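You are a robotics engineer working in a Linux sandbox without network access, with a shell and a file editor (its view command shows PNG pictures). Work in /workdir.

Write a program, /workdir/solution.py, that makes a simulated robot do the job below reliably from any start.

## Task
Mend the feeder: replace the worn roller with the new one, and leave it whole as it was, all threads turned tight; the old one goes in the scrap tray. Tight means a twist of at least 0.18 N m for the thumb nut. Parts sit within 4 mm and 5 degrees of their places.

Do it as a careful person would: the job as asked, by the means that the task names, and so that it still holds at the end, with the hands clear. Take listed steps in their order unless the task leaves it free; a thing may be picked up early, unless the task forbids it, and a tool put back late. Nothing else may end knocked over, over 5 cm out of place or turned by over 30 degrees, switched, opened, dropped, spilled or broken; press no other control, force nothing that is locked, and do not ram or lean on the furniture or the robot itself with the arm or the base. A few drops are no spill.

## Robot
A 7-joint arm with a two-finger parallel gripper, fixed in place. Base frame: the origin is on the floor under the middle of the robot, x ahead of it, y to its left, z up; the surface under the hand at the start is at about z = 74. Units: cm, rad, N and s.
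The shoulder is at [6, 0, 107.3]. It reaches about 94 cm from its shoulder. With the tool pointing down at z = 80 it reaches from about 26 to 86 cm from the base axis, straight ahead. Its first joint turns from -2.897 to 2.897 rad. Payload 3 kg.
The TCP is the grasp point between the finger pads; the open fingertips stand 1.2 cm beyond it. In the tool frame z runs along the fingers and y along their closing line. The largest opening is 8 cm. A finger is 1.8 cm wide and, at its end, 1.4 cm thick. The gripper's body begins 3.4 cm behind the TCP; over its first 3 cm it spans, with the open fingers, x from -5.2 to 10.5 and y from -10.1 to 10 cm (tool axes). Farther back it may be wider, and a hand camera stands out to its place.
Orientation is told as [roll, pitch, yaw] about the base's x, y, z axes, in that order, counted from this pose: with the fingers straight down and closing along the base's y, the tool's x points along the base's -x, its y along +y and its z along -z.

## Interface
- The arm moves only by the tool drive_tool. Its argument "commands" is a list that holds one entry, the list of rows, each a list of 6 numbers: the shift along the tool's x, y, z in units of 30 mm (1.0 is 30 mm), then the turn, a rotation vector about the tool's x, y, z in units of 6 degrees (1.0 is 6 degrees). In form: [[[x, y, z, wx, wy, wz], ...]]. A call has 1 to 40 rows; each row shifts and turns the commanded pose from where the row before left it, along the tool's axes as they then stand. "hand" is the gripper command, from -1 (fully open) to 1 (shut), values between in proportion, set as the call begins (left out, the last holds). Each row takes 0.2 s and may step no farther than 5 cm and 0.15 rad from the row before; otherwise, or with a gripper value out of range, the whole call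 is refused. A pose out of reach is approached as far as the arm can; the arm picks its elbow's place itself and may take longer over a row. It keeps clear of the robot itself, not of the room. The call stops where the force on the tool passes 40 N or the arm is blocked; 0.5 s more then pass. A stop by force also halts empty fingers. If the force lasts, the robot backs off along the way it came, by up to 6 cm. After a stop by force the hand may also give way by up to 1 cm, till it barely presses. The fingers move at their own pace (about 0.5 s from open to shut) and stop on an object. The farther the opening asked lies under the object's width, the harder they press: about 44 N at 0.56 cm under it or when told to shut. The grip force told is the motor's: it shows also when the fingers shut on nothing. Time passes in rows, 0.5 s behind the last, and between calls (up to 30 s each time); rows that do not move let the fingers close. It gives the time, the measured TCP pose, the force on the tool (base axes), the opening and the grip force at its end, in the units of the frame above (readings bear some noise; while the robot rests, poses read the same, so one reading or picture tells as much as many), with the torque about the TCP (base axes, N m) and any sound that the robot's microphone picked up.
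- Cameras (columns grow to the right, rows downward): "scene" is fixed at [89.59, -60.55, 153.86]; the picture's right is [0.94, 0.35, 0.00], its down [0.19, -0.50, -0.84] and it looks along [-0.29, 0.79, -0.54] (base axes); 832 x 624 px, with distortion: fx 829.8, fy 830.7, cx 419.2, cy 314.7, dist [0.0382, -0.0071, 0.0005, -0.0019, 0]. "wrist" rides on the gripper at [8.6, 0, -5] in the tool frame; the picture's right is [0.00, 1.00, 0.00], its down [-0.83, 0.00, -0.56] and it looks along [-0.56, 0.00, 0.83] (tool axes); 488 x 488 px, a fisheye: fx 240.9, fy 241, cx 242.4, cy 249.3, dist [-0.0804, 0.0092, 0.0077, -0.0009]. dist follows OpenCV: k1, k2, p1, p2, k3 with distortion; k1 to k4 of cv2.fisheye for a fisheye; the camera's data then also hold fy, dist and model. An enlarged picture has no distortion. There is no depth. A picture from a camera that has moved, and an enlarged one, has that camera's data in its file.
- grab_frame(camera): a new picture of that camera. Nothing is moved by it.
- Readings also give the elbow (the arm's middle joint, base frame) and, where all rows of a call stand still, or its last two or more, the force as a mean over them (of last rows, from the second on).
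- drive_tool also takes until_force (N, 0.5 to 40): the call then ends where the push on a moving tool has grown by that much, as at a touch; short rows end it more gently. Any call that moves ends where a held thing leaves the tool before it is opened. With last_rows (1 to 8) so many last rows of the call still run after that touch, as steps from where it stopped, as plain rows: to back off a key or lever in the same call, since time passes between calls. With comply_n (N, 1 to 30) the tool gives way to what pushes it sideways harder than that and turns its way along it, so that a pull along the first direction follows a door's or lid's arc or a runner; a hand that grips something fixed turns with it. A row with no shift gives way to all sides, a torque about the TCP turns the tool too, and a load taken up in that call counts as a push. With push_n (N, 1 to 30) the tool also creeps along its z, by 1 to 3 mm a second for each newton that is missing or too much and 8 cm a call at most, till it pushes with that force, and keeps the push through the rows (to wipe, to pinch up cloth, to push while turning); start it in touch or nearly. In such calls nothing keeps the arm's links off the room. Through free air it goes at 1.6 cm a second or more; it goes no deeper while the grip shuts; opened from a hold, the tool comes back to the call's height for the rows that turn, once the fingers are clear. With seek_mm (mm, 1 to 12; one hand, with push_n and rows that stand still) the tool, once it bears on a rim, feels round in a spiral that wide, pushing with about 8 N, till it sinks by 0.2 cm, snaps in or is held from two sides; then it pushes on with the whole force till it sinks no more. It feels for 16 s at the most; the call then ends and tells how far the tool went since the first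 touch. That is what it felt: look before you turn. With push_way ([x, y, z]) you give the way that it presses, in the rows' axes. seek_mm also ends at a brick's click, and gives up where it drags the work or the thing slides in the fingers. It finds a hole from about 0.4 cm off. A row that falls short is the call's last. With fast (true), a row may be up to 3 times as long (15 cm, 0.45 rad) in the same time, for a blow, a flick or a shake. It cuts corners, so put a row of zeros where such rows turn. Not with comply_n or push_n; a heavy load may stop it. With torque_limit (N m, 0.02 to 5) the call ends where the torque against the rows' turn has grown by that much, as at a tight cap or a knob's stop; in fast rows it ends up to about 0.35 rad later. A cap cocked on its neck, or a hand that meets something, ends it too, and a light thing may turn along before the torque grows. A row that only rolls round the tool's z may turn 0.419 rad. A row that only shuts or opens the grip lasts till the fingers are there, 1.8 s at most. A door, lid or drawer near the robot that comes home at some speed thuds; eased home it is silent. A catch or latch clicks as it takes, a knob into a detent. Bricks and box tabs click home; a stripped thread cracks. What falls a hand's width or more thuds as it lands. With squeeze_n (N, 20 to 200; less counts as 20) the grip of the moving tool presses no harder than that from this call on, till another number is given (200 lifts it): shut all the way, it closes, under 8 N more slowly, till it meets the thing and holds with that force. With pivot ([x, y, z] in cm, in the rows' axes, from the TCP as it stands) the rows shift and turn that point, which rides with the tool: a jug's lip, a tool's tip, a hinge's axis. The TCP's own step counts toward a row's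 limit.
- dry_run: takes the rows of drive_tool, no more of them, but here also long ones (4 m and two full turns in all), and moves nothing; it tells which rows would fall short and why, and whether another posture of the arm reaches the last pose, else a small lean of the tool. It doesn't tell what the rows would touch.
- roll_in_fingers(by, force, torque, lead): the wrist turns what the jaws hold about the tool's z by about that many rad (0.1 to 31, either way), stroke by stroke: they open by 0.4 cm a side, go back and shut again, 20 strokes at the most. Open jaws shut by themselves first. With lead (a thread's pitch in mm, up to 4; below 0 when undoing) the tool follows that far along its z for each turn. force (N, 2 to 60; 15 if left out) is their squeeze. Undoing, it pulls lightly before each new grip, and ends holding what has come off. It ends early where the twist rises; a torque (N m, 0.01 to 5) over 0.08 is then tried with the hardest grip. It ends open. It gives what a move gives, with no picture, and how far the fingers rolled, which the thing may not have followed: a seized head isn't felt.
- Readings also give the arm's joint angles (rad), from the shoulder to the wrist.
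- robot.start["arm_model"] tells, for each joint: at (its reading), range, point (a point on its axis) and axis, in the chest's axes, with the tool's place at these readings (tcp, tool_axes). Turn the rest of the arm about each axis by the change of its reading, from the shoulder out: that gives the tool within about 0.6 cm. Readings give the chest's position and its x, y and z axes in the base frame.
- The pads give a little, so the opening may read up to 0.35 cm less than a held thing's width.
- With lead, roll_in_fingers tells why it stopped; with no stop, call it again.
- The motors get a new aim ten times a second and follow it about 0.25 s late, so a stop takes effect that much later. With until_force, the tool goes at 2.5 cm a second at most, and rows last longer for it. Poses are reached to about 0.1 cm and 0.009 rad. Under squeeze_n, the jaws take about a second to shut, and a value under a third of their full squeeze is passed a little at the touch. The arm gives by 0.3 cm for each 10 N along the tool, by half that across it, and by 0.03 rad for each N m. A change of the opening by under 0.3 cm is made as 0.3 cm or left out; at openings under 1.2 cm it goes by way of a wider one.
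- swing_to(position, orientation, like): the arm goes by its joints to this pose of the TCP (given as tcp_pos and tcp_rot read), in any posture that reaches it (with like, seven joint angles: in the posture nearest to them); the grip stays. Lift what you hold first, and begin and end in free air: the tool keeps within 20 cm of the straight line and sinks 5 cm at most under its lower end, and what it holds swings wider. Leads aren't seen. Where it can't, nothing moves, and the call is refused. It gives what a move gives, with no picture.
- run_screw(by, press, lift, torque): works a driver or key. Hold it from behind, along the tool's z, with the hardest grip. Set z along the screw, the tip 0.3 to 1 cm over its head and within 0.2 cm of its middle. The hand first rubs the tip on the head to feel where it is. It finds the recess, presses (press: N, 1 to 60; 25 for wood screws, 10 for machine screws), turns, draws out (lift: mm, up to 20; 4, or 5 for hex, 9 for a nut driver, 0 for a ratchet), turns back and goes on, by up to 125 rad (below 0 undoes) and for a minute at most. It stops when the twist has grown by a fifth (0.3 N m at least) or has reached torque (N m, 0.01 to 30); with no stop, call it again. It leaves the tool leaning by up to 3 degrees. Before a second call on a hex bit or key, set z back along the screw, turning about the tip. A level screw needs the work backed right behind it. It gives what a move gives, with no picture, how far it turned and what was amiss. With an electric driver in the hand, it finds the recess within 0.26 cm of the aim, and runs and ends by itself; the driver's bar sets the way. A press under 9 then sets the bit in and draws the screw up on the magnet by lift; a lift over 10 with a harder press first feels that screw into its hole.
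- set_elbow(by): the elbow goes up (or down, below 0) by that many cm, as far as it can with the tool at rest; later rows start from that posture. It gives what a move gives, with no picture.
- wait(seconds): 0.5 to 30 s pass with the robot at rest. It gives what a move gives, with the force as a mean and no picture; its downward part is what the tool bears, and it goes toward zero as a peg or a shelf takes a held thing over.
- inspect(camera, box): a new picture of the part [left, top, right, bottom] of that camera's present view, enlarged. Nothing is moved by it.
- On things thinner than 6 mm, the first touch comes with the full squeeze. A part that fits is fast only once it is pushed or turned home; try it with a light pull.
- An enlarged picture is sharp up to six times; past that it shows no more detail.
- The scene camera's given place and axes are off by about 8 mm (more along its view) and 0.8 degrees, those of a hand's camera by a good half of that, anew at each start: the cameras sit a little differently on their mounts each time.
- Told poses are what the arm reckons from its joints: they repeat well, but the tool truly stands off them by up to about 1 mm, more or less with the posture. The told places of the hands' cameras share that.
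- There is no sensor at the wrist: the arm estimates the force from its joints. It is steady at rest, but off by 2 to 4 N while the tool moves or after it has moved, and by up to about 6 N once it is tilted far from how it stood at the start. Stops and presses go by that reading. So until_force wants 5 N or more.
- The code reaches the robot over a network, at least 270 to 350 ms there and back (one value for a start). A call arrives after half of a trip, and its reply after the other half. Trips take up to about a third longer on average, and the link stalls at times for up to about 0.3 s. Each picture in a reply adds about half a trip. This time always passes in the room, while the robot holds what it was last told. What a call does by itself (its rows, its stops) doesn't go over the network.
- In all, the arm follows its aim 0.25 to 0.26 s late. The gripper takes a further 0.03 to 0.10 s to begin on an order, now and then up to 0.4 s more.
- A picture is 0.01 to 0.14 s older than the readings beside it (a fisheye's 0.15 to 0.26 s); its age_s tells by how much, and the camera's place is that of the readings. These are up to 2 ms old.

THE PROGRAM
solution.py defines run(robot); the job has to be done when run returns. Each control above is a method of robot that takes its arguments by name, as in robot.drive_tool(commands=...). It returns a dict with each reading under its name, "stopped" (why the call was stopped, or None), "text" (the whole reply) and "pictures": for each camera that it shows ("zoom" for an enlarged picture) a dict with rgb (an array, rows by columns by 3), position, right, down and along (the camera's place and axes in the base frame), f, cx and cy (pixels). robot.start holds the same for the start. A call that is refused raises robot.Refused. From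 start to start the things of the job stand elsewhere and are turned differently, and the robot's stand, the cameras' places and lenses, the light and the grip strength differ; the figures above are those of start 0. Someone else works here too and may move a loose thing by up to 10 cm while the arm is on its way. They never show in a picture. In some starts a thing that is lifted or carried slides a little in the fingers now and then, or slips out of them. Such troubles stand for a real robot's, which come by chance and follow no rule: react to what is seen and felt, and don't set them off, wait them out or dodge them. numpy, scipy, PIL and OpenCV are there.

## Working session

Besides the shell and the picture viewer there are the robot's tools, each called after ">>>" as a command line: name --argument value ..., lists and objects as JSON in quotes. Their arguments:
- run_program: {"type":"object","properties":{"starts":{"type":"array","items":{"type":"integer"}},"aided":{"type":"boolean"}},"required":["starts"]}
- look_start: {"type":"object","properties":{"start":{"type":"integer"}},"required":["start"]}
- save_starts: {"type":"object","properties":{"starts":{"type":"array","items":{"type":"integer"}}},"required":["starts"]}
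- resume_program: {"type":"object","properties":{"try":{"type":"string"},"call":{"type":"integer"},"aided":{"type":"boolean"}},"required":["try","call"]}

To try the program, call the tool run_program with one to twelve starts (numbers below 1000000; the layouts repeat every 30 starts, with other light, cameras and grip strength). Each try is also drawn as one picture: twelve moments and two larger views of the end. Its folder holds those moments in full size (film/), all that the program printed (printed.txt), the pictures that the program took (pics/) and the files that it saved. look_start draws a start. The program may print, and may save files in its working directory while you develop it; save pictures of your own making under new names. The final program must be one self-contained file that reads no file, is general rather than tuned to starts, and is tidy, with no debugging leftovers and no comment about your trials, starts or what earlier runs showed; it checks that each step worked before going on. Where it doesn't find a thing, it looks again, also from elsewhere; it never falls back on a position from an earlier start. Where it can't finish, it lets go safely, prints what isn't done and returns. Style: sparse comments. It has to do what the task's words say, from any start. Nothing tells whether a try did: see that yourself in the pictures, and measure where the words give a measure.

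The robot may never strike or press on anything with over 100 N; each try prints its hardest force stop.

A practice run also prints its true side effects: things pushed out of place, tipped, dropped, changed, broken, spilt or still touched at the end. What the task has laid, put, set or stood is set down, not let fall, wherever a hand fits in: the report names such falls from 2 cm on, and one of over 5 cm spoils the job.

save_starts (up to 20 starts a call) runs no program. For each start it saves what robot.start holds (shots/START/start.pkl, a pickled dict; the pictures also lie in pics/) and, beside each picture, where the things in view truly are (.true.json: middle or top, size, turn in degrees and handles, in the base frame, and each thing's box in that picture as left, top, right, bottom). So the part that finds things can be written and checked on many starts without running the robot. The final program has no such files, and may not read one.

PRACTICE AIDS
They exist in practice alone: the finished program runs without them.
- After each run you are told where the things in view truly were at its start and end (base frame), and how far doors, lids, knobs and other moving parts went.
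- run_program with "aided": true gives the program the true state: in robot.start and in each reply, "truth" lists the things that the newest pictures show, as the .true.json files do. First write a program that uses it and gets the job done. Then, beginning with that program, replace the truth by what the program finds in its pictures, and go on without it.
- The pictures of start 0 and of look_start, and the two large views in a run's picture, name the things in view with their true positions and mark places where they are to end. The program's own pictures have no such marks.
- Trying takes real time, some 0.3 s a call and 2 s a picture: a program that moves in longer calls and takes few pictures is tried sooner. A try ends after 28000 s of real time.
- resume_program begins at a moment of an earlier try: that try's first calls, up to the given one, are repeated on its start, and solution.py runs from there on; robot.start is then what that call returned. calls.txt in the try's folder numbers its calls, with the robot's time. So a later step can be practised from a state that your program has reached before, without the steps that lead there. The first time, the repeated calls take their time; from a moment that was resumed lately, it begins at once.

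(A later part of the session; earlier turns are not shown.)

```bash
cd /workdir && cat src/3_vision.py
```

```text
# ---------------------------------------------------------------- vision

LYING = (1, 1, 1e-3, 1e-4, 1e-4, 0.2)
FREE = (1, 1, 1, 0.3, 0.3, 0.3)
ON_STUD = (1e-3, 1e-3, 0.5, 1e-4, 1e-4, 1e-4)
IN_HAND = (1, 0.1, 1, 0.003, 0.3, 0.005)


def first(pair):
    return pair[0]


def ramp(x, zero, one):
    return np.clip((x - zero) / (one - zero), 0, 1)


def likeness(rgb, colour):
    """How well colours, scaled so that the bench is (1, 1, 1), suit a material."""
    hsv = cv2.cvtColor(np.ascontiguousarray(rgb, np.float32), cv2.COLOR_RGB2HSV)
    h, s, v = (hsv[..., 0] + 60) % 360 - 60, hsv[..., 1], hsv[..., 2]
    if colour == "green":
        return ramp(h, 90, 115) * ramp(h, 205, 180) * ramp(s, 0.07, 0.15) * ramp(v, 0.08, 0.15)
    if colour == "red":
        return ramp(h, -22, -12) * ramp(h, 14, 8) * ramp(s, 0.3, 0.45) * ramp(v, 0.15, 0.25)
    if colour == "orange":
        return ramp(h, 10, 15) * ramp(h, 33, 28) * ramp(s, 0.52, 0.66) * ramp(v, 0.3, 0.5)
    if colour == "brass":
        return ramp(h, 28, 35) * ramp(h, 75, 62) * ramp(s + ramp(h, 40, 48) / 4, 0.48, 0.6) * ramp(v, 0.1, 0.2)
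    if colour == "wood":
        return ramp(h, 22, 27) * ramp(h, 42, 37) * ramp(s, 0.25, 0.35) * ramp(s, 0.72, 0.6)
    if colour == "paper":
        return ramp(h, 5, 20) * ramp(h, 85, 65) * ramp(s, 0.04, 0.08) * ramp(s, 0.33, 0.25) * ramp(v, 0.45, 0.7)
    if colour == "dark":
        return ramp(v, 1.05, 0.45) * ramp(s * v, 0.16, 0.09) * ramp(v, 0.02, 0.06)
    if colour == "crease":
        return np.full(h.shape, 0.5)
    if colour == "hole":
        return ramp(v, 1.8, 0.0)
    if colour == "white":
        return ramp(v, 0.6, 1.4) * ramp(s, 0.25, 0.12)
    if colour == "steel":
        return ramp(s, 0.4, 0.2)
    return ramp(s, 0.16, 0.09) * ramp(v, 0.3, 0.45) * ramp(v, 1.7, 1.45)


class View:
    """A picture with its camera; mount is the error of the camera's told place."""

    def __init__(self, picture, mount=None, cover=()):
        self.lens = picture
        self.fisheye = picture.get("model") == "fisheye"
        self.told = np.eye(4)
        self.told[:3] = np.c_[picture["right"], picture["down"], picture["along"], picture["position"]]
        self.told[:3, :3] = Rotation.from_matrix(self.told[:3, :3]).as_matrix()
        self.mount = np.eye(4) if mount is None else mount
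        self.cover = list(cover)
        rgb = cv2.GaussianBlur(picture["rgb"].astype(np.float32), (0, 0), 0.6)
        self.rows, self.columns = rgb.shape[:2]
        ground = rgb[:300:3, ::3] if self.fisheye else rgb[self.rows // 3::4, ::4]
        ground = ground.reshape(-1, 3)
        top = ground.max(1)
        grey = ground[(top > 45) & (top < 240) & (ground.min(1) > 0.7 * top)]
        self.rgb = rgb / (np.median(grey, 0) if len(grey) > 50 else 128)
        self.maps = {}

    @property
    def camera(self):
        return self.told @ self.mount

    def map(self, colour):
        if colour not in self.maps:
            self.maps[colour] = likeness(self.rgb, colour)
        return self.maps[colour]

    def project(self, points, mount=None):
        q = carry(inv(self.camera if mount is None else self.told @ mount), points)
        x, y, z = q[..., 0], q[..., 1], q[..., 2]
        k = self.lens.get("dist", np.zeros(5))
        if self.fisheye:
            r = np.hypot(x, y) + 1e-9
            a = np.minimum(np.arctan2(r, z), 1.5)
            a2 = a * a
            scale = a * (1 + a2 * (k[0] + a2 * (k[1] + a2 * (k[2] + a2 * k[3])))) / r
            x, y = x * scale, y * scale
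        else:
            z = np.maximum(z, 0.8 * np.hypot(x, y) + 1e-6)
            x, y = x / z, y / z
            r2 = x * x + y * y
            scale = 1 + r2 * (k[0] + r2 * (k[1] + r2 * k[4]))
            x, y = (x * scale + 2 * k[2] * x * y + k[3] * (r2 + 2 * x * x),
                    y * scale + 2 * k[3] * x * y + k[2] * (r2 + 2 * y * y))
        lens = self.lens
        return np.stack([lens["f"] * x + lens["cx"], lens.get("fy", lens["f"]) * y + lens["cy"]], -1)

    def inside(self, pixels):
        x, y = pixels[..., 0], pixels[..., 1]
        ok = (x > 3) & (y > 3) & (x < self.columns - 4) & (y < self.rows - 4)
        if self.fisheye:
            ok &= np.hypot(x - self.lens["cx"], y - self.lens["cy"]) < self.columns / 2 - 8
        return ok

    def read(self, image, pixels):
        pixels = pixels.astype(np.float32)
        return cv2.remap(image, pixels[..., 0], pixels[..., 1], cv2.INTER_LINEAR)

    def shows(self, colour, points):
        pixels = self.project(points)
        inside = self.inside(pixels)
        column, row = (np.rint(pixels).astype(int) * inside[:, None]).T
        return np.where(inside, self.map(colour)[row, column], np.nan)

    def hidden(self, points, things=(), own=None):
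        eye = self.camera[:3, 3]
        out = np.zeros(len(points), bool)
        for parts, T in [*self.cover, *things]:
            local_eye = carry(inv(T), eye)
            rays = carry(inv(T), points) - local_eye
            limit = 1 - 0.06 / norm(rays, axis=1)
            for part in parts:
                if part.solid and part is not own:
                    out |= part.entry(local_eye, rays) < limit
        return out

    def sees(self, points, things=()):
        return self.inside(self.project(points)) & ~self.hidden(points, things)


def match_edges(view, parts, T, reach, others):
    """Pair points of the model's outlines with the likeliest edge within reach pixels."""
    eye = carry(inv(T), view.camera[:3, 3])
    steps = span(reach + 3, 0.5)
    found = []
    for part in parts:
        if not part.weight:
            continue
        points, tangents = part.outline(eye, 3.0 / view.lens["f"])
        world = carry(T, points)
        seen = view.inside(view.project(world)) & ~view.hidden(world, [(parts, T), *others], part)
        if not seen.any():
            continue
        points, tangents, world = points[seen], tangents[seen], world[seen]
        pixels = view.project(world)
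        along = view.project(carry(T, points + 0.01 * tangents)) - pixels
        along /= norm(along, axis=1, keepdims=True) + 1e-12
        normals = along[:, ::-1] * [1, -1]
        inward = view.project(carry(T, points + 0.01 * (part.middle - points))) - pixels
        normals *= -np.sign((normals * inward).sum(1, keepdims=True))
        line = pixels[:, None] + normals[:, None] * steps[:, None]
        rgb = sum(view.read(view.rgb, line + k * along[:, None]) for k in (-1, 0, 1)) / 3
        change = rgb[:, 7:-5] - rgb[:, 5:-7]
        tint = change - change.mean(2, keepdims=True)
        strength = np.sqrt((change ** 2).mean(2) + 6 * (tint ** 2).mean(2))
        suits = likeness(rgb, part.colour)
        within, beyond = suits[:, 2:-10], suits[:, 10:-2]
        fitting = within * (1 - (0.5 if part.colour == "steel" else 0.9) * beyond)
        peak = (strength >= np.roll(strength, 1, 1)) & (strength > np.roll(strength, -1, 1))
        peak[:, [0, -1]] = False
        score = peak * fitting * strength / (strength + 0.08) * np.exp(-(steps[6:-6] / reach) ** 2)
        k = np.clip(score.argmax(1), 1, score.shape[1] - 2)
        i = np.arange(len(k))
        a, b, c = strength[i, k - 1], strength[i, k], strength[i, k + 1]
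        offset = steps[6:-6][k] + 0.25 * np.clip((a - c) / np.minimum(a - 2 * b + c, -1e-9), -1, 1)
        trust = (score[i, k] > 0.03) * ramp(b, 0.015, 0.08) * ramp(fitting[i, k], 0.0, 0.4)
        found.append((points, pixels + normals * offset[:, None], normals, trust, np.full(len(k), part.weight)))
    return [np.concatenate(column) for column in zip(*found)]


def fit(views, parts, guess, sway, reaches=(8, 5, 3, 2, 2), others=(), axes=np.eye(4), calibrate=False):
    """Refine a pose on the edges in the views; sway says how far it may stray along and about the axes.

    Returns the pose and the share of the outline that was found in place."""
    sway = np.r_[sway, [0.5] * 3 + [0.012] * 3] if calibrate else np.asarray(sway, float)
    mount = views[0].mount
    x = np.zeros(len(sway))
    if calibrate:
        x[6:] = np.r_[mount[:3, 3], turn_of(mount)]
    frame = pose(guess[:3, 3], turn_of(axes))
    share = 0.0

    def moved(x):
        return frame @ pose(x[:3], x[3:6]) @ inv(frame) @ guess

    def errors(x):
        T = moved(x)
        lens = pose(x[6:9], x[9:]) if calibrate else None
        return np.concatenate([((view.project(carry(T, m[0]), lens) - m[1]) * m[2]).sum(1) for view, m in pairs])

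    for reach in reaches:
        T = moved(x)
        pairs = [(view, match_edges(view, parts, T, reach, others)) for view in views]
        pairs = [pair for pair in pairs if pair[1]]
        if not pairs:
            return T, 0.0
        trust, weight = (np.concatenate([m[k] for _, m in pairs]) for k in (3, 4))
        for _ in range(4):
            e = errors(x)
            J = np.stack([(errors(x + d) - e) / 1e-4 for d in np.eye(len(x)) * 1e-4], 1)
            w = trust * weight / (1 + (e / (0.3 * reach)) ** 2) ** 2
            x -= np.linalg.solve(J.T @ (J * w[:, None]) + np.diag(sway ** -2), J.T @ (w * e) + x / sway ** 2)
        if calibrate:
            mount[:] = pose(x[6:9], x[9:])
        share = (weight * (trust > 0.3) * (np.abs(errors(x)) < 1.0)).sum() / weight.sum()
    return moved(x), share


def peaks(field, radius, count):
    """Flat indices of the strongest patches of about that radius, in cells."""
    blob = ndimage.gaussian_filter(field, 0.6 * radius) - ndimage.gaussian_filter(field, 1.3 * radius)
    found = np.flatnonzero((blob >= ndimage.maximum_filter(blob, 7)) & (blob > 0.03))
    return found[np.argsort(-blob.ravel()[found])[:count]]


def patches(view, name, things, count):
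    """Places on the bench where an upright thing's colour shows as a patch of about its size."""
    colour, radius = LOOKS[name]
    ticks = span(90, 1.0)
    points = grid(ticks, ticks, [BENCH + STANDING[name][0]]) + (35, 20, 0)
    plan = np.nan_to_num(view.shows(colour, points)) * (norm(points[:, :2], axis=1) < 115)
    lit = np.flatnonzero(plan > 0.1)
    plan[lit[view.hidden(points[lit], things)]] = 0
    return points[peaks(plan.reshape(len(ticks), -1), radius, count)]


def best_shift(view, parts, colour, T, shifts, things):
    """Slide a rendering of the model over the bench; returns the best score and its pose."""
    eye = view.camera[:3, 3]
    corners = carry(T, np.vstack([part.corners for part in parts]))
    level = corners[:, 2].mean()
    shadow = eye + (corners - eye) * ((level - eye[2]) / np.minimum(corners[:, 2] - eye[2], -1))[:, None]
    low, high = shadow.min(0)[:2], shadow.max(0)[:2]
    low, high = low - 0.12 * (high - low).max(), high + 0.12 * (high - low).max()
    n = 28
    xy = grid(np.linspace(low[0], high[0], n), np.linspace(low[1], high[1], n))
    rays = np.c_[xy, np.full(n * n, level)] - eye
    solid = [part for part in parts if part.colour in ("green", "red", "orange", "brass", "wood", "paper",
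                                                       "dark", "white", "steel")]
    depth = np.array([part.entry(carry(inv(T), eye), rays @ T[:3, :3]) for part in solid])
    hit = np.isfinite(depth.min(0))
    shown = np.where(hit, np.array([part.colour for part in solid])[depth.argmin(0)], "")
    points = eye + rays * np.where(hit, depth.min(0), 1)[:, None]
    key = (shown == colour).reshape(n, n).astype(np.uint8)
    rim = (cv2.dilate(key, np.ones((5, 5))) > key).ravel()
    used = rim | (hit & (shown != "steel"))
    used[used] = view.sees(points[used], things)
    if (used & (shown == colour)).sum() <= 0.3 * key.sum():
        return 0.0, T
    pixels = view.project(points[used] + shifts[:, None])
    shown, rim = shown[used], rim[used]
    groups = [view.read(view.map(c), pixels[:, shown == c]) for c in set(shown) - {"", "steel"}]
    if rim.any():
        groups.append(1 - view.read(view.map(colour), pixels[:, rim]))
    weights = np.array([group.shape[1] for group in groups]) ** 0.4
    scores = np.exp(weights @ np.log([0.03 + group.mean(1) for group in groups]) / weights.sum())
    return scores.max(), shifted(T, shifts[scores.argmax()])


def flat_shifts(reach, step):
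    return grid(span(reach, step), span(reach, step), [0.0])


def candidates(view, name, parts, things=(), count=4):
    """Rough poses of an upright thing, the likeliest first."""
    (colour, radius), yaws = LOOKS[name], STANDING[name][1]
    found = []
    for patch in patches(view, name, things, count):
        T = max((best_shift(view, parts, colour, on_bench(*patch[:2], rad(yaw)), flat_shifts(0.8 * radius, radius / 5),
                            things) for yaw in range(0, yaws, 15)), key=first)[1]
        found.append(max((best_shift(view, parts, colour, spun(T, rad(yaw)), flat_shifts(radius / 5, radius / 15),
                                     things) for yaw in span(9, 3)), key=first))
    return [T for score, T in sorted(found, key=first, reverse=True) if score > 0.6]


def resemblance(view, name, T, things):
    return best_shift(view, MODELS[name], LOOKS[name][0], T, np.zeros((1, 3)), things)[0]


def spot(view, name, things):
    """The pose of an upright thing, or None."""
    for guess in candidates(view, name, MODELS[name], things)[:2]:
        T, share = fit([view], MODELS[name], guess, LYING, others=things)
        if share > 0.25 and resemblance(view, name, T, things) > STANDING[name][2]:
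            return T
    return None


def shown(view, name, T, things):
    return view.sees(carry(T, thing_skin(name)[::3]), things).mean()


def agreement(views, colour, points, things):
    """How well the views agree that each point has the colour, leaving out what known things hide or explain."""
    values = np.array([view.shows(colour, points) for view in views])
    lit = np.flatnonzero((values > 0.3).sum(0) >= 2)
    values = values[:, lit]
    alike = [([part for part in parts if part.colour == colour], T) for parts, T in things]
    for view, row in zip(views, values):
        beyond = 3 * points[lit] - 2 * view.camera[:3, 3]
        row[view.hidden(points[lit], things) | view.hidden(beyond, alike)] = np.nan
    count = np.isfinite(values).sum(0)
    field = np.zeros(len(points))
    field[lit] = (count >= 2) * (np.nansum(values, 0) / np.maximum(count, 1)) ** 2
    return field


def suspects(views, name, feeder, things, count):
    """Points on and around the feeder where a part may lie."""
    colour, radius = LOOKS[name]
    ticks = [span(50, 0.7), span(40, 0.7) - 5, np.arange(-3.0, 14.0, 0.7)]
    points = carry(feeder, grid(*ticks))
    field = np.zeros(len(points))
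    near = (points[:, 2] > BENCH) & (norm(points[:, :2], axis=1) < 105)
    field[near] = agreement(views, colour, points[near], things)
    return points[peaks(field.reshape([len(t) for t in ticks]), radius / 0.7, count)]


def attitudes(views, name, point, things, count=5):
    """Poses near the point at which the part's telling colour fills the shape that the views agree on."""
    colour, step, reach = LOOKS[name][0], 0.3, 7.5
    core = next(part for part in MODELS[name] if part.colour == colour)
    points = point + cube(reach, step)
    field = agreement(views, colour, points, things) - (points[:, 2] < BENCH - 0.2)
    size = len(span(reach, step))
    strides = np.array([size * size, size, 1])
    probes = cube(4.5, 0.45)
    depth = core.distance(probes + core.middle)
    weights = (depth < -0.1) / (depth < -0.1).sum() - 0.5 * (abs(depth - 0.6) < 0.25) / (abs(depth - 0.6) < 0.25).sum()
    probes, weights = probes[weights != 0], weights[weights != 0]
    shifts = cube(1.8, step)
    centres = len(points) // 2 + np.rint(shifts / step).astype(int) @ strides
    axis = 2 if name == "nut" else 0
    found = []
    for rise in rad(np.arange(0, 91, 15)):
        for yaw in np.linspace(0, 2 * np.pi, int(24 * np.cos(rise)) + 1, endpoint=False):
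            turn = pose(turn=UP * yaw) @ pose(turn=(0, np.pi / 2 - rise if axis else -rise, 0))
            scores = field[centres[:, None] + np.rint(carry(turn, probes) / step).astype(int) @ strides] @ weights
            found.append((scores.max(), shifted(turn, point + shifts[scores.argmax()])))
    kept = []
    for _, T in sorted(found, key=first, reverse=True):
        if len(kept) < count and all(abs(T[:3, axis] @ other[:3, axis]) < 0.94 for other in kept):
            kept.append(T)
    twins = {"bar": [(roll, 0, 0) for roll in rad(np.arange(0, 360, 30))], "nut": [(0, 0, 0), (np.pi, 0, 0)]}
    return [T @ pose(turn=twin) @ pose(-core.middle) for T in kept for twin in twins.get(name, [(0, 0, 0), np.pi * UP])]


def locate(views, name, point, things, guesses=()):
    """The pose of a part that lies near the point in any way, or None."""
    skin = thing_skin(name)
    best, found = 0.0, None
    for guess in [*guesses, *attitudes(views, name, point, things)]:
        if room_for(carry(guess, skin), things, 1.0) < -1.5:
            continue
        T, share = fit(views, MODELS[name], guess, FREE, (12, 8, 5, 3, 2, 2), things)
        alike = [resemblance(view, name, T, things) for view in views if shown(view, name, T, things) > 0.5]
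        if len(alike) >= 2 and np.mean(alike) > 0.55 and share > 0.3:
            score = share + np.mean(alike) - 0.5 * max(abs(room_for(carry(T, skin), things, 1.0)) - 0.15, 0)
            if score > max(best, 0.95):
                best, found = score, T
    return found


def board_guess(views, feeder):
    """The instruction board behind the feeder, by the step from paper to bench along its rim."""
    across, up = span(20, 2), np.arange(2.0, 15.0, 2.0)
    slope = unit((0, 13.4, 26.5))
    rim = np.vstack([np.outer(across, (1, 0, 0)), *[np.outer(up, slope) + (21 * s, 0, 0) for s in (-1, 1)]])
    inward = np.vstack([np.tile(slope, (len(across), 1)), *[np.tile((-s, 0, 0), (len(up), 1)) for s in (-1, 1)]])
    shifts = grid(span(20, 0.7), span(9, 0.7), [0.0]) @ feeder[:3, :3].T
    best = (0.0, None)
    for yaw in span(16, 2):
        T = feeder @ pose((0, 16, 0), (0, 0, rad(yaw)))
        score = 0
        for view in views:
            inner, outer = (view.project(carry(T, rim + k * inward) + shifts[:, None]) for k in (0.8, -1.0))
            step = view.read(view.map("paper"), inner) - view.read(view.map("paper"), outer)
            score = score + (step * view.inside(inner) * view.inside(outer)).mean(1) / len(views)
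        if score.max() > best[0]:
            best = (score.max(), shifted(T, shifts[score.argmax()]))
    return best
```

```bash
cd /workdir && cat src/4_arm.py src/5_plan.py
```

```text
# ---------------------------------------------------------------- the arm

DOWN = pose(turn=(0, np.pi, 0))
WRIST_MIDDLE = np.pi / 4
WRIST_SWING = 2.5
WRIST_REACH = 71.2


class Trouble(Exception):
    """A step went wrong and has to be tried again."""


def upright(point, yaw, lean=(0, 0, 0)):
    return pose(point, lean) @ pose(turn=UP * yaw) @ DOWN


def backed(tool, distance):
    return tool @ pose((0, 0, -distance))


def wrist_turn(tool):
    """The wrist's turn from the middle of its range; tool may be a stack of poses."""
    x, z, at = tool[..., :3, 0], tool[..., :3, 2], tool[..., :3, 3]
    level = x + (z - UP) * x[..., 2:] / (1.000001 - z[..., 2:])
    return wrap(np.arctan2(-level[..., 1], -level[..., 0]) - np.arctan2(at[..., 1], at[..., 0]) - WRIST_MIDDLE)


def posture(tool):
    """Place, lean from straight down, and the wrist's turn."""
    return np.r_[tool[:3, 3], unit(np.cross(-UP, tool[:3, 2])) * angle(-UP, tool[:3, 2]), wrist_turn(tool)]


def way(start, end, step, wrist=None):
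    """Poses along the straight line, with the wrist turning inside its range."""
    a, b = posture(start), posture(end)
    if wrist is not None:
        a[6] = wrist + wrap(a[6] - wrist)
    if abs(wrap(b[6] - a[6])) < 0.5:
        b[6] = a[6] + wrap(b[6] - a[6])
    swing = wrap(bearing(b) - bearing(a))
    turn = norm(b[3:6] - a[3:6]) + abs(b[6] - a[6]) + 1.5 * abs(swing)
    count = int(max(norm(b[:3] - a[:3]) / step, turn / 0.13)) + 1
    return [upright(p[:3], p[6] + bearing(p) + WRIST_MIDDLE, p[3:6]) for p in np.linspace(a, b, count + 1)]


class Arm:
    def __init__(self, robot):
        self.robot = robot
        self.shoulder = np.add(robot.start["chest position"], robot.start["arm_model"]["point"][0])
        self.note(robot.start)
        self.aim = self.pose

    def note(self, reply):
        self.pose = pose(reply["tcp_pos"], Rotation.from_euler("xyz", reply["tcp_rot"]).as_rotvec()) @ DOWN
        self.wrist = -reply["joint angles"][6] - WRIST_MIDDLE
        self.width = reply["gripper_width"]
        self.twist = reply["moment"][2]
        self.stopped = reply["stopped"]

    def stretch(self, tool):
        """How far the wrist is from the shoulder."""
        flange = backed(tool, 20.7)[..., :3, 3] - self.shoulder
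        along = (flange * tool[..., :3, 2]).sum(-1)
        return np.hypot(along, np.sqrt((flange ** 2).sum(-1) - along ** 2) - 8.8)

    def strain(self, tool):
        """Small for an easy pose, more near the arm's limits, infinite beyond them."""
        reach, turn, fall = self.stretch(tool), abs(wrist_turn(tool)), -tool[..., 2, 2]
        strain = (2 * ramp(reach, WRIST_REACH - 2, WRIST_REACH) + ramp(turn, WRIST_SWING - 0.5, WRIST_SWING)
                  + turn / 20 + 2 * (1 - fall))
        return np.where((reach > 25) & (reach < WRIST_REACH) & (turn < WRIST_SWING) & (fall > 0.4), strain, np.inf)

    def within_reach(self, tool):
        while self.stretch(tool) > WRIST_REACH - 1:
            tool = shifted(tool, -unit(tool[:3, 3] * (1, 1, 0)))
        return tool

    def go(self, tool, step=3.0, **options):
        """Move in a straight line; tells whether the move ran to its end."""
        path = way(self.aim, tool, step, self.wrist)
        steps = [inv(a) @ b for a, b in zip(path, path[1:])]
        rows = [np.r_[T[:3, 3] / 3, turn_of(T) / rad(6)].tolist() for T in steps]
        for k in range(0, len(rows), 40):
            self.note(self.robot.drive_tool(commands=[rows[k:k + 40]], **options))
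            if self.stopped or gap(self.pose, path[min(k + 40, len(rows))]) > 0.8:
                self.aim = self.pose
                return False
        miss = inv(tool) @ self.pose
        self.aim = tool @ pose(miss[:3, 3] / 2, turn_of(miss) / 2)
        return True

    def move(self, tool, step=3.0, tolerance=0.5):
        """Move through free air and correct until the pose is met."""
        for _ in range(5):
            if not self.go(tool, step):
                raise Trouble("the arm was stopped on its way")
            if gap(self.pose, tool) + 5 * norm(turn_of(inv(tool) @ self.pose)) < tolerance:
                break

    def ease(self, tool, force=8.0, step=0.4):
        """Move gently until something is touched; tells whether the pose was reached."""
        for _ in range(4):
            before = self.pose
            if self.go(tool, step, until_force=force):
                return True
            if gap(before, self.pose) < 0.25 or self.width < 0.5:
                break
        return False

    def rest(self, **options):
        self.note(self.robot.drive_tool(commands=[[[0.0] * 6] * 4], **options))

    def open(self, width):
        self.rest(hand=float(np.clip(1 - width / 4, -1, 1)))

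    def shut(self):
        self.rest(hand=1.0, squeeze_n=200)

    def roll(self, turns):
        """Turn the nut between the fingers, on or (below zero) off."""
        lead, torque = (10 * PITCH, 0.3) if turns > 0 else (-10 * PITCH, 1.0)
        self.note(self.robot.roll_in_fingers(by=float(2 * np.pi * turns), lead=lead, force=40, torque=torque))
        self.aim = self.pose


# ---------------------------------------------------------------- grasps

Grasp = namedtuple("Grasp", "cost tool size opening")
RELEASE = 0.7


def hold(at, yaw=0, pitch=0, rise=0.0):
    """The tool in a thing's frame; a positive pitch raises the camera."""
    return pose(at, UP * rad(yaw)) @ pose(turn=(np.pi, 0, 0)) @ backed(pose(turn=(0, rad(pitch), 0)), rise)


def with_openings(size, holds):
    openings = {min(size + room, 8.0): extra for extra, room in ((0.8, 0.7), (0.4, 1.2), (0, 2.4))}
    return [Grasp(cost + extra, tool, size, opening) for cost, tool in holds for opening, extra in openings.items()]


ROLLER_GRASPS = with_openings(4.0, [
    (abs(x) / 2 + abs(pitch - 6) / 10 + yaw / 360 + rise, hold((x, 0, 0), yaw, pitch, rise))
    for x in (0, -1.3, 1.3, -2.4, 2.4) for yaw in (0, 180) for pitch in (6, 15, 24, 32, -6, -15, -24)
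    for rise in (0.3, 0.6)
]) + [Grasp(9.0, hold((0, 0, 0), yaw, 0, 1.9), 6.8, 7.8) for yaw in (90, -90)]
NUT_GRASPS = with_openings(3.1, [
    (abs(pitch) / 20, hold((0, 0, 0.3), 0, pitch, 0.2 + min(abs(np.sin(rad(pitch))), 0.5)))
    for pitch in range(-180, 180, 10)
])
BAR_GRASPS = with_openings(1.8, [
    (abs(x) + abs(pitch) / 10 + yaw / 90, hold((x, 0, 2.15 + abs(pitch) / 70), yaw, pitch))
    for x in (0, -2, 2) for yaw in (0, 180) for pitch in (0, 12, -12, 24, -24)
]) + with_openings(7.0, [
    (5 + abs(pitch) / 30, hold((0, 0, 1.95), yaw, pitch, 0.6)) for yaw in (90, -90) for pitch in range(-120, 121, 10)
])
GRASPS = {name: sorted(grasps, key=first) for name, grasps in (
    ("nut", NUT_GRASPS), ("bar", BAR_GRASPS), ("new roller", ROLLER_GRASPS), ("worn roller", ROLLER_GRASPS))}

# How a part may be left on the bench, by its tilt in degrees; the cost is what it takes to right it afterwards.
RESTS = {
    "nut": {0: 0, 40: 3, 90: 6, 102: 7, 180: 16},
    "bar": {0: 0, 10: 2, -10: 2, 90: 8, -90: 8},
    "new roller": {0: 0},
    "worn roller": {0: 0},
}


def guises(name, T):
    """The poses that a round thing at T can as well be said to have, each with a cost."""
    if name == "bar":
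        return [(0.0, T)]
    if name == "nut":
        level = T @ pose(turn=UP * np.arctan2(T[2, 1], T[2, 0]) * (abs(T[2, 2]) < 0.99))
        return [(0.0, level @ pose(turn=UP * rad(yaw))) for yaw in range(0, 360, 15)]
    level = T @ pose(turn=(np.arctan2(-T[2, 1], T[2, 2]), 0, 0))
    return [(abs(roll - 7) / 10, level @ pose(turn=(rad(roll), 0, 0)))
            for roll in (0, 7, -7, 14, -14, 20, -20, 24, -24, 28, -28, 32, -32, 42, -42)]


def stations(name, places):
    """All guises of the costed places, as an array of costs and one of poses."""
    found = [(cost + extra, T) for cost, place in places for extra, T in guises(name, place)]
    return np.array([cost for cost, _ in found]), np.array([T for _, T in found]).reshape(-1, 4, 4)


@lru_cache(None)
def hand_skin(width):
    """Points on the hand; all but the fingers are grown by a margin."""
    palm, *fingers = hand_parts(width)
    grown = [Part(part.corners + 0.2 * np.sign(part.corners - part.middle)) for part in (palm, *WRIST_PARTS)]
    return np.vstack([part.skin(0.7) for part in fingers] + [part.skin(1.0) for part in grown])


@lru_cache(None)
def hand_hull(width):
    return hand_skin(width)[ConvexHull(hand_skin(width)).vertices]


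def crowding(room):
    return np.where(room > 0.08, 3 * ramp(room, 0.7, 0.08) ** 2, np.inf)


def best_stance(arm, places, grasp, things, budget=np.inf):
    """The cheapest way to have the grasp on a thing at one of the stations: cost, tool and the thing's pose."""
    width = round(grasp.opening, 1)
    costs, poses = places
    tools = poses @ grasp.tool
    lowest = (tools[:, 2, :3] @ hand_hull(width).T).min(1) + tools[:, 2, 3] - BENCH
    costs = costs + np.maximum(arm.strain(tools), arm.strain(backed(tools, 5)))
    bounds = costs + crowding(lowest)
    best = (budget, None, None)
    for k in np.argsort(bounds):
        if bounds[k] >= best[0]:
            break
        tool, room = tools[k], lowest[k]
        for at in (tool, backed(tool, 2), backed(tool, 5), raised(tool, 2), raised(tool, 5)):
            if costs[k] + crowding(room) < best[0]:
                room = min(room, clearance(carry(at, hand_skin(width)), things, 0.8))
        if costs[k] + crowding(room) < best[0]:
            best = (costs[k] + crowding(room), tool, poses[k])
    return best


def best_release(arm, goals, grasp, things, budget=np.inf):
    return best_stance(arm, goals, grasp._replace(opening=grasp.size + RELEASE), things, budget)


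def best_grasp(arm, name, start, goals, things):
    """The grasp that best suits both the start and one of the goals, with the tool's pose for it; or None."""
    least, best = np.inf, None
    start, goals = stations(name, [(0.0, start)]), stations(name, goals)
    for grasp in GRASPS[name]:
        if grasp.cost >= least:
            break
        if clearance(hand_skin(round(grasp.opening, 1)), [(SOLIDS[name], inv(grasp.tool))], 0.2) < 0.1:
            continue
        cost, tool, _ = best_stance(arm, start, grasp, things, least - grasp.cost)
        if tool is not None:
            rest, release, _ = best_release(arm, goals, grasp, things, least - grasp.cost - cost)
            if release is not None:
                least, best = grasp.cost + cost + rest, (grasp, tool)
    return best
```

```bash
cd /workdir && cat src/6_job.py
```

```text
# ---------------------------------------------------------------- the job

PITCH = 0.125
THREAD = 0.78
TIGHT = 0.25
NUT_OPENING = 4.8

# Where the hand looks from, in the feeder's frame: x, y, height and yaw in degrees.
OVERVIEW = (-4, -5, 37, 90)
OVER_NUT = (STUD_X, 0, 13, 135)
CLOSE_VIEWS = [(0, 1, 20, 90), (-8, 0, 19, 35), (0, 0, 17, 180), (STUD_X, 0, 14, 225), (STUD_X, 0, 14, 45), OVER_NUT]
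LOOKOUTS = [OVERVIEW, (14, -5, 30, 130), (-18, -5, 30, 60), (0, -22, 30, 90), (28, 0, 28, 170), (-30, 0, 28, 20)]

# For each seat: how far the part sinks once it is lined up, and the shifts and turns to try if it lands on an edge.
RING = [(0.18 * k * np.cos(a), 0.18 * k * np.sin(a), 0) for k in (1, 2) for a in rad(np.arange(0, 360, 60 / k))]
SEATING = {
    "new roller": (4.4, [(0, 0, 0), (0.25, 0, 0), (-0.25, 0, 0), (0, 0.3, 0), (0, -0.3, 0)]),
    "bar": (2.6, [(0, 0, 0), (0, 0, 0.02), (0, 0, -0.02), *RING[:6]]),
    "nut": (0.5, [(0, 0, 0), *RING]),
}


class Job:
    def __init__(self, robot):
        self.robot = robot
        self.arm = Arm(robot)
        self.mount = np.eye(4)
        self.places = {}
        self.lost = {}
        self.shunned = []
        self.overview = None
        self.held = None
        self.grasp = None

    # ---- what is known

    def things(self, *without):
        return [(SOLIDS[name], T) for name, T in self.places.items() if name not in without]

    def seat(self, name):
        return self.places["feeder"] @ SEATS[name]

    def lose(self, name):
        self.lost[name] = self.places.pop(name)

    def in_seat(self, name):
        """Whether a part sits in its place; the nut may stand at any height on the stud."""
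        if name == self.held or name not in SEATS:
            return False
        off = inv(self.seat(name)) @ self.places[name]
        aligned = {"nut": off[2, 2], "bar": min(abs(off[0, 0]), off[2, 2])}.get(name, off[0, 0]) > 0.99
        return aligned and norm(off[:2, 3]) < 0.6 and -0.35 < off[2, 3] < 0.35 + THREAD * (name == "nut")

    def on_feeder(self, name):
        points = carry(self.places[name], thing_skin(name))
        return clearance(points, [(SOLIDS["feeder"], self.places["feeder"])]) < 0.4 or points[:, 2].min() > BENCH + 5

    def in_tray(self, name):
        points = carry(inv(self.places["tray"]) @ self.places[name], thing_skin(name))
        return name != self.held and (np.abs(points) < (8.6, 5.6, 5.2)).all()

    # ---- seeing

    def look(self):
        picture = self.robot.grab_frame(camera="wrist")["pictures"]["wrist"]
        return View(picture, self.mount, [(hand_parts(round(self.arm.width, 1)), self.arm.pose)])

    def lookout(self, x, y, height, yaw, feeder=None):
        feeder = self.places["feeder"] if feeder is None else feeder
        return self.arm.within_reach(upright(carry(feeder, (x, y, height)), heading(feeder) + rad(yaw)))

    def look_from(self, lookout):
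        self.travel(self.lookout(*lookout))
        return self.look()

    def look_around(self, point):
        views = []
        for turn in np.array([2.1, 0.7, -0.7, -2.1]) * np.copysign(1, self.arm.wrist):
            for height in (11, 14, 18, 24):
                tool = upright(point + UP * height, bearing(point) + WRIST_MIDDLE + turn) @ pose((3, 0, 0))
                tool = self.arm.within_reach(tool)
                if self.room(tool) > 2:
                    self.travel(tool)
                    views.append(self.look())
                    break
        return views

    def sight_feeder(self):
        """Rough poses of the feeder from the scene camera or, failing that, from the hand's."""
        for turn in (None, None, 0, 45, 90, -45):
            if turn is None:
                view = View(self.robot.grab_frame(camera="scene")["pictures"]["scene"])
            else:
                self.arm.move(upright(carry(pose(turn=UP * rad(turn)), (50, 0, BENCH + 40)), rad(turn)))
                view = self.look()
            yield from candidates(view, "feeder", WHOLE_FEEDER, count=5)[:2]

    def survey(self):
        """Find the feeder, calibrate the hand's camera on it, and find what lies around."""
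        self.places, self.lost = {}, {}
        for rough in self.sight_feeder():
            self.arm.move(self.lookout(*OVERVIEW, rough))
            self.overview = self.look()
            found = candidates(self.overview, "feeder", WHOLE_FEEDER, count=3)
            if found:
                break
        else:
            raise Trouble("the feeder was not found")
        views = [self.overview]
        self.mount[:] = np.eye(4)
        self.calibrate(views, found[0], (8, 5, 3))
        self.find_board(views)
        for lookout in CLOSE_VIEWS:
            views.append(self.look_from(lookout))
            self.calibrate(views, self.places["feeder"], (12, 8, 5, 3))
        if self.calibrate(views, self.places["feeder"], (5, 3, 2, 2)) < 0.5:
            raise Trouble("the feeder could not be measured")
        self.find_board(views[:3])
        self.lost = dict.fromkeys(("tray", "cradle", "new roller"))

    def calibrate(self, views, guess, reaches):
        self.places["feeder"], share = fit(views, WHOLE_FEEDER, guess, LYING, reaches, calibrate=True)
        for name in ("nut", "bar", "worn roller"):
            self.places[name] = self.seat(name)
        return share

    def find_board(self, views):
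        score, guess = board_guess(views[:1], self.places["feeder"])
        if score > 0.25:
            self.places["board"] = fit(views, MODELS["board"], guess, LYING, others=self.things("board"))[0]

    def check(self, name, view, least=0.4):
        """Refine a thing's pose, or count it as lost if at least that much of it should show and it doesn't."""
        known, things = self.places[name], self.things(name)
        if shown(view, name, known, things) >= least:
            T, share = fit([view], MODELS[name], known, LYING, others=things)
            if share < 0.35 or resemblance(view, name, T, things) < 0.55:
                self.lose(name)
            elif not self.in_seat(name) or gap(T, known) > 0.6:
                self.places[name] = T

    def search(self, name):
        """Find a lost thing, from high up and then, for a part, from all sides close by."""
        views, visited = [], []
        for lookout in LOOKOUTS:
            views.append(self.look_from(lookout))
            if name in STANDING:
                T = spot(views[-1], name, self.things())
            else:
                T = self.examine(name, views, visited) if len(views) >= 3 else None
            if T is not None:
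                last = self.lost.pop(name)
                if name == "bar" and T[:3, 0] @ last[:3, 0] < 0:
                    T = T @ pose(turn=UP * np.pi)
                self.places[name] = T
                return True
        return False

    def examine(self, name, views, visited):
        for point in suspects(views, name, self.places["feeder"], self.things(), 3):
            if all(norm(point - other) > 2 for other in visited):
                visited.append(point)
                seated = [raised(self.seat(name), THREAD * (name == "nut"))] * (norm(point - self.seat(name)[:3, 3]) < 4)
                T = locate(self.look_around(point), name, point, self.things(), seated)
                if T is not None:
                    return T
        return None

    def find_lost(self):
        for name in list(self.lost):
            if self.search(name):
                continue
            if name != "cradle":
                raise Trouble(f"the {name} was not found")
            del self.lost[name]

    def find(self, name):
        self.check(name, self.look())
        self.find_lost()

    def take_stock(self):
        """Look over the bench, find what has moved, and clear the feeder of what has fallen on it."""
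        if self.held:
            return
        self.overview = self.look_from(OVERVIEW)
        for name in list(self.places):
            if name not in ("feeder", "board") and not self.in_seat(name):
                self.check(name, self.overview, 0.7)
        self.find_lost()
        for name in ("nut", "bar"):
            if not self.in_seat(name) and self.on_feeder(name) and self.plan(name):
                self.pick(name)
                self.park()

    # ---- moving

    def room(self, tool):
        skin = hand_skin(round(self.arm.width, 1))
        if self.held:
            skin = np.vstack([skin, carry(inv(self.grasp.tool), thing_skin(self.held))])
        return room_for(carry(tool, skin), self.things(self.held), 2.5)

    def passable(self, route):
        stops = [self.arm.pose, *route]
        for a, b in zip(stops, stops[1:]):
            step = unit(b[:3, 3] - a[:3, 3])
            straight = gap(a, b) < 1 or max(abs(step[2]), abs(step @ a[:3, 2])) > 0.98
            needed = 1.0
            if straight and norm(turn_of(inv(a) @ b)) < 0.1:
                needed = min(needed, self.room(a) - 0.3, self.room(b) - 0.3)
            path = way(a, b, 1.5, self.arm.wrist if a is stops[0] else None)
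            if any(self.arm.stretch(tool) > WRIST_REACH + 0.3 or self.room(tool) < needed for tool in path):
                return False
        return True

    def route(self, tool):
        """The stops of the shortest free way, or None."""
        line = way(self.arm.pose, tool, 2.0, self.arm.wrist)
        start, middle = self.arm.pose, line[len(line) // 2]
        routes = [[tool]]
        for height, stops in product((5, 8, 10, 12, 14, 17, 22, 30), ((start, tool), (start, middle), (middle, tool))):
            stops = [raised(T, max(BENCH + height - T[2, 3], 0)) for T in stops]
            routes.append([T for T in stops if gap(T, start) > 0.3 and gap(T, tool) > 0.3] + [tool])
        routes.sort(key=lambda route: sum(gap(a, b) + 1 for a, b in zip([start, *route], route)))
        return next((route for route in routes if self.passable(route)), None)

    def travel(self, tool, tolerance=0.5):
        route = self.route(tool)
        if route is None:
            self.ease(raised(self.arm.pose, 5), 12)
            route = self.route(tool)
        if route is None:
            raise Trouble("there is no free way for the hand")
        for stop in route[:-1]:
            self.move(stop)
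        self.move(tool, tolerance)

    def move(self, tool, tolerance=0.5):
        try:
            self.arm.move(tool, 2.5 if self.held else 4.0, tolerance)
        finally:
            self.check_grip()

    def ease(self, tool, force=8.0, step=0.4):
        reached = self.arm.ease(tool, force, step)
        self.check_grip()
        return reached

    # ---- holding

    def check_grip(self):
        name = self.held
        if name:
            self.places[name] = self.arm.pose @ inv(self.grasp.tool)
            if abs(self.arm.width - self.grasp.size) > 0.45:
                self.lose(name)
                self.let_go(self.grasp.size + RELEASE)
                raise Trouble(f"the {name} slipped out of the fingers")

    def feel(self):
        """Measure how the held thing sits in the fingers now."""
        name, tool, view = self.held, self.arm.pose, self.look()

        def settle(x, z, pitch):
            guess = tool @ pose((x, 0, z), (0, pitch, 0)) @ inv(self.grasp.tool)
            return fit([view], MODELS[name], guess, IN_HAND, (12, 8, 5, 3, 2, 2), self.things(name), tool)

        T, share = settle(0, 0, 0)
        if share < 0.55:
            slides = grid((0, -0.7, 0.7), (0, -0.4, 0.4, 0.9), rad([0, -12, 12]))
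            T, share = max((settle(*slide) for slide in slides), key=lambda result: result[1])
        if share > 0.35:
            self.grasp = self.grasp._replace(tool=inv(T) @ tool)
            self.places[name] = T

    def plan(self, name, goals=()):
        detours = [(cost + 8, T) for cost, T in self.free_places(name)]
        return best_grasp(self.arm, name, self.places[name], [*goals, *detours], self.things(name))

    def pick(self, name, goals=()):
        """Take a thing with a grasp that also suits one of the goals, or else a free place on the bench."""
        for looks in range(5):
            plan = self.plan(name, goals)
            if plan is None:
                self.lose(name)
                raise Trouble(f"the hand cannot get at the {name}")
            grasp, tool = plan
            hover = backed(tool, 5)
            if looks and gap(hover, self.arm.pose) < 1.5 and norm(turn_of(inv(hover) @ self.arm.pose)) < 0.3:
                break
            self.arm.open(grasp.opening)
            self.travel(hover)
            if self.in_seat(name):
                break
            self.find(name)
        self.arm.open(grasp.opening)
        self.travel(hover, 0.12)
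        self.ease(tool)
        if gap(self.arm.pose, tool) < 0.35:
            self.arm.shut()
        if abs(self.arm.width - grasp.size) > 0.3:
            self.let_go(grasp.opening)
            self.lose(name)
            raise Trouble(f"the {name} was missed")
        self.lift(name, grasp)

    def lift(self, name, grasp):
        self.held, self.grasp = name, grasp
        here = self.arm.pose
        ways_out = [out(here, height) for out in (raised, backed) for height in np.arange(1.0, 8.0, 0.5)]
        clear = next((T for T in ways_out if self.room(T) > 1.2 and self.passable([T])), raised(here, 6))
        if not self.ease(clear, 18, 0.5):
            self.ease(here)
            self.let_go(grasp.opening)
            self.lose(name)
            raise Trouble(f"the {name} is caught")
        self.feel()

    def let_go(self, opening):
        self.arm.open(opening)
        self.held = None
        self.ease(backed(self.arm.pose, 5), 12, 0.5)

    def bring(self, goals, height):
        """Carry the held thing to above the best of the goals; returns that goal, or None if the grasp suits none."""
        goals = stations(self.held, goals)
        for looks in range(4):
            _, tool, goal = best_release(self.arm, goals, self.grasp, self.things(self.held))
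            if tool is None:
                return None
            if looks and gap(raised(tool, height), self.arm.pose) < 1.5:
                break
            self.travel(raised(tool, height))
            self.feel()
        return goal

    def set_down(self, goal):
        name = self.held
        self.travel(raised(goal @ self.grasp.tool, 1.5), 0.2)
        self.ease(raised(goal @ self.grasp.tool, -0.6), 7, 0.3)
        if self.places[name][2, 3] > goal[2, 3] + 0.6:
            self.shunned.append(goal[:3, 3])
            self.ease(raised(self.arm.pose, 4), 15)
            raise Trouble(f"something is in the way of the {name}")
        self.let_go(self.grasp.size + RELEASE)
        self.places[name] = goal
        if "roller" not in name and tilt(goal) > 0.05:
            self.lose(name)
        else:
            self.check(name, self.look())
        self.find_lost()

    def free_places(self, name):
        """Costed poses for a part on bare stretches of the bench in front of the feeder."""
        feeder, skin, view = self.places["feeder"], thing_skin(name), self.overview
        spaces = []
        for x, y, yaw in grid(span(24, 3), np.arange(-25.0, -8.0, 2.0), [0] if name == "nut" else rad([0, 60, -60])):
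            T = feeder @ pose((x, y, -skin[:, 2].min()), UP * yaw)
            points = carry(T, skin[::5])
            room = min([clearance(points, self.things(name), 6.0), *[norm(T[:3, 3] - p) - 5 for p in self.shunned]])
            bare = np.nan_to_num(view.shows("bench", points * (1, 1, 0) + UP * BENCH)).mean()
            if room > 2.0:
                cost = gap(T, self.seat(name)) / 15 + 3 * ramp(room, 6, 2) + 4 * ramp(bare, 0.9, 0.5) + abs(yaw)
                spaces.append((cost, yaw, T))
        spaces.sort(key=first)
        places = []
        for lean, extra in RESTS[name].items():
            rest = pose(turn=(rad(lean), 0, 0))
            rest = raised(rest, skin[:, 2].min() - carry(rest, skin)[:, 2].min())
            turns = ([0] if lean == 0 else range(0, 360, 30)) if name == "nut" else (0, 180)
            chosen = [space for yaw in {s[1] for s in spaces} for space in [s for s in spaces if s[1] == yaw][:6]]
            places += [(cost + extra + 4 * height, raised(spun(T @ rest, rad(turn)), height))
                       for cost, _, T in chosen for turn in turns for height in (0, 0.5, 1)]
        return places

    def park(self):
        goal = self.bring(self.free_places(self.held), 3)
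        if goal is None:
            raise Trouble(f"there is no room for the {self.held}")
        self.set_down(goal)

    def fetch(self, name, goals, height):
        """Get a part to above one of its goals, with fresh grasps by way of the bench where needed."""
        for _ in range(5):
            if self.held != name:
                self.pick(name, goals)
            goal = self.bring(goals, height)
            if goal is not None:
                return goal
            self.park()
        raise Trouble(f"no grasp on the {name} suits its place")

    # ---- the nut

    def nut_grasp(self, height):
        """The tool on the stud's axis, as it is turned now, to hold the nut that far above its seat."""
        return upright(raised(self.seat("nut"), height + 0.5)[:3, 3], heading(self.arm.pose @ DOWN))

    def nut_height(self):
        view, seat = self.look(), self.seat("nut")
        self.places["nut"] = max((fit([view], MODELS["nut"], raised(seat, height), ON_STUD, others=self.things("nut"))
                                  for height in np.arange(0, 1, 0.25)), key=lambda result: result[1])[0]
        self.check("nut", view, 0.0)
        if "nut" in self.lost or not self.in_seat("nut"):
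            self.let_go(NUT_OPENING)
            raise Trouble("the nut is not on the stud")
        return float(np.clip(self.places["nut"][2, 3] - seat[2, 3], 0, THREAD))

    def reach_nut(self):
        self.arm.open(NUT_OPENING)
        self.travel(self.lookout(*OVER_NUT), 0.12)
        if not self.ease(self.nut_grasp(self.nut_height())):
            self.let_go(NUT_OPENING)
            raise Trouble("the fingers do not get round the nut")

    def unscrew(self):
        self.reach_nut()
        for _ in range(10):
            height = self.nut_height()
            self.move(self.nut_grasp(height), 0.15)
            if height > THREAD - 0.15:
                self.arm.shut()
                if self.arm.ease(raised(self.arm.pose, 0.8), 10, 0.2):
                    return self.lift("nut", GRASPS["nut"][0])
                self.arm.open(NUT_OPENING)
                self.move(self.nut_grasp(height), 0.15)
            self.arm.roll(-np.clip((THREAD - height) / PITCH, 0.5, 2))
            if self.arm.width < NUT_OPENING - 1:
                return self.lift("nut", GRASPS["nut"][0])
        self.let_go(NUT_OPENING)
        raise Trouble("the nut does not come off")

    def tighten(self):
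        """Turn the nut on in small steps with the hardest grip; returns the twist that it has borne."""
        self.move(upright(self.nut_grasp(0)[:3, 3], heading(self.places["feeder"]) + rad(150)), 0.1)
        self.arm.rest()
        slack = self.arm.twist
        self.arm.shut()
        for _ in range(40):
            self.arm.go(self.arm.aim @ pose(turn=UP * 0.03))
            self.arm.rest()
            if self.arm.twist - slack > TIGHT + 0.05:
                break
        strained = self.arm.twist
        self.arm.open(NUT_OPENING)
        return strained - self.arm.twist

    # ---- the steps

    def take_off(self, name):
        if self.in_seat(name):
            self.unscrew() if name == "nut" else self.pick(name)
        if self.held:
            self.park()

    def scrap(self):
        name = "worn roller"
        if not self.in_tray(name):
            goals = [(norm((x, y)) / 2, self.places["tray"] @ pose((x, y, 2.4), UP * yaw) @ pose((-0.5, 0, 0)))
                     for x in (0, -1, 1) for y in (0, -1, 1) for yaw in (0, np.pi)]
            self.set_down(self.fetch(name, goals, 4))
            self.take_stock()
        if not self.in_tray(name):
            raise Trouble("the worn roller is not in the tray")

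    def refit(self, name, height=0.0):
        """Lower a part onto its seat, or that far above it, and let it go."""
        if self.in_seat(name):
            return
        depth, misses = SEATING[name]
        seat = raised(self.seat(name), height)
        goals = [(0.0, seat), (4.0, spun(seat, np.pi))] if name == "bar" else [(0.0, seat)]
        goal = self.fetch(name, goals, depth + 1.3)
        for x, y, turn in misses:
            aim = shifted(spun(goal, turn), self.places["feeder"][:3, :3] @ (x, y, 0))
            self.move(raised(aim @ self.grasp.tool, depth + 0.4), 0.07)
            self.ease(raised(aim @ self.grasp.tool, -0.3), 10, 0.25)
            self.feel()
            if self.places[name][2, 3] < seat[2, 3] + 0.25:
                self.let_go(self.grasp.size + RELEASE)
                self.places[name] = goal
                self.find(name)
                if not self.in_seat(name):
                    raise Trouble(f"the {name} does not sit right")
                return
            self.ease(raised(self.arm.pose, seat[2, 3] + depth + 0.5 - self.places[name][2, 3]), 18)
        self.park()
        raise Trouble(f"the {name} does not go into its place")

    def screw_on(self):
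        self.refit("nut", THREAD - 0.05)
        self.reach_nut()
        for _ in range(10):
            height = self.nut_height()
            self.move(self.nut_grasp(height), 0.15)
            if height < 0.15 and self.tighten() > TIGHT:
                break
            self.arm.roll(np.clip(height / PITCH, 0.5, 2))
        else:
            self.let_go(NUT_OPENING)
            raise Trouble("the nut does not get tight")
        self.let_go(NUT_OPENING)
        if self.nut_height() > 0.2:
            raise Trouble("the nut is not down on the bar")

    def withdraw(self):
        """Set down what is still held and take the hand away."""
        try:
            if self.held:
                self.park()
        finally:
            if self.held:
                self.arm.ease(raised(self.arm.pose, BENCH - self.arm.pose[2, 3]))
                self.let_go(8.0)
            if "feeder" in self.places:
                self.travel(self.lookout(*OVERVIEW))


def run(robot):
    job = Job(robot)
    steps = [
        ("find the feeder", job.survey),
        ("take the thumb nut off", lambda: job.take_off("nut")),
        ("take the pressure bar off", lambda: job.take_off("bar")),
        ("lay the worn roller in the scrap tray", job.scrap),
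        ("fit the new roller", lambda: job.refit("new roller")),
        ("put the pressure bar back", lambda: job.refit("bar")),
        ("screw the thumb nut on tight", job.screw_on),
    ]
    setbacks = 0
    while steps and setbacks < 6:
        text, step = steps[0]
        try:
            if step != job.survey:
                job.take_stock()
            step()
            steps, setbacks = steps[1:], 0
        except (Trouble, robot.Refused) as trouble:
            print(f"Trying to {text}: {trouble}.")
            setbacks += 1
    try:
        job.withdraw()
    except (Trouble, robot.Refused) as trouble:
        print(f"Withdrawing: {trouble}.")
    print("Not done: " + "; ".join(text for text, _ in steps) + "." if steps else "The feeder is mended.")
```

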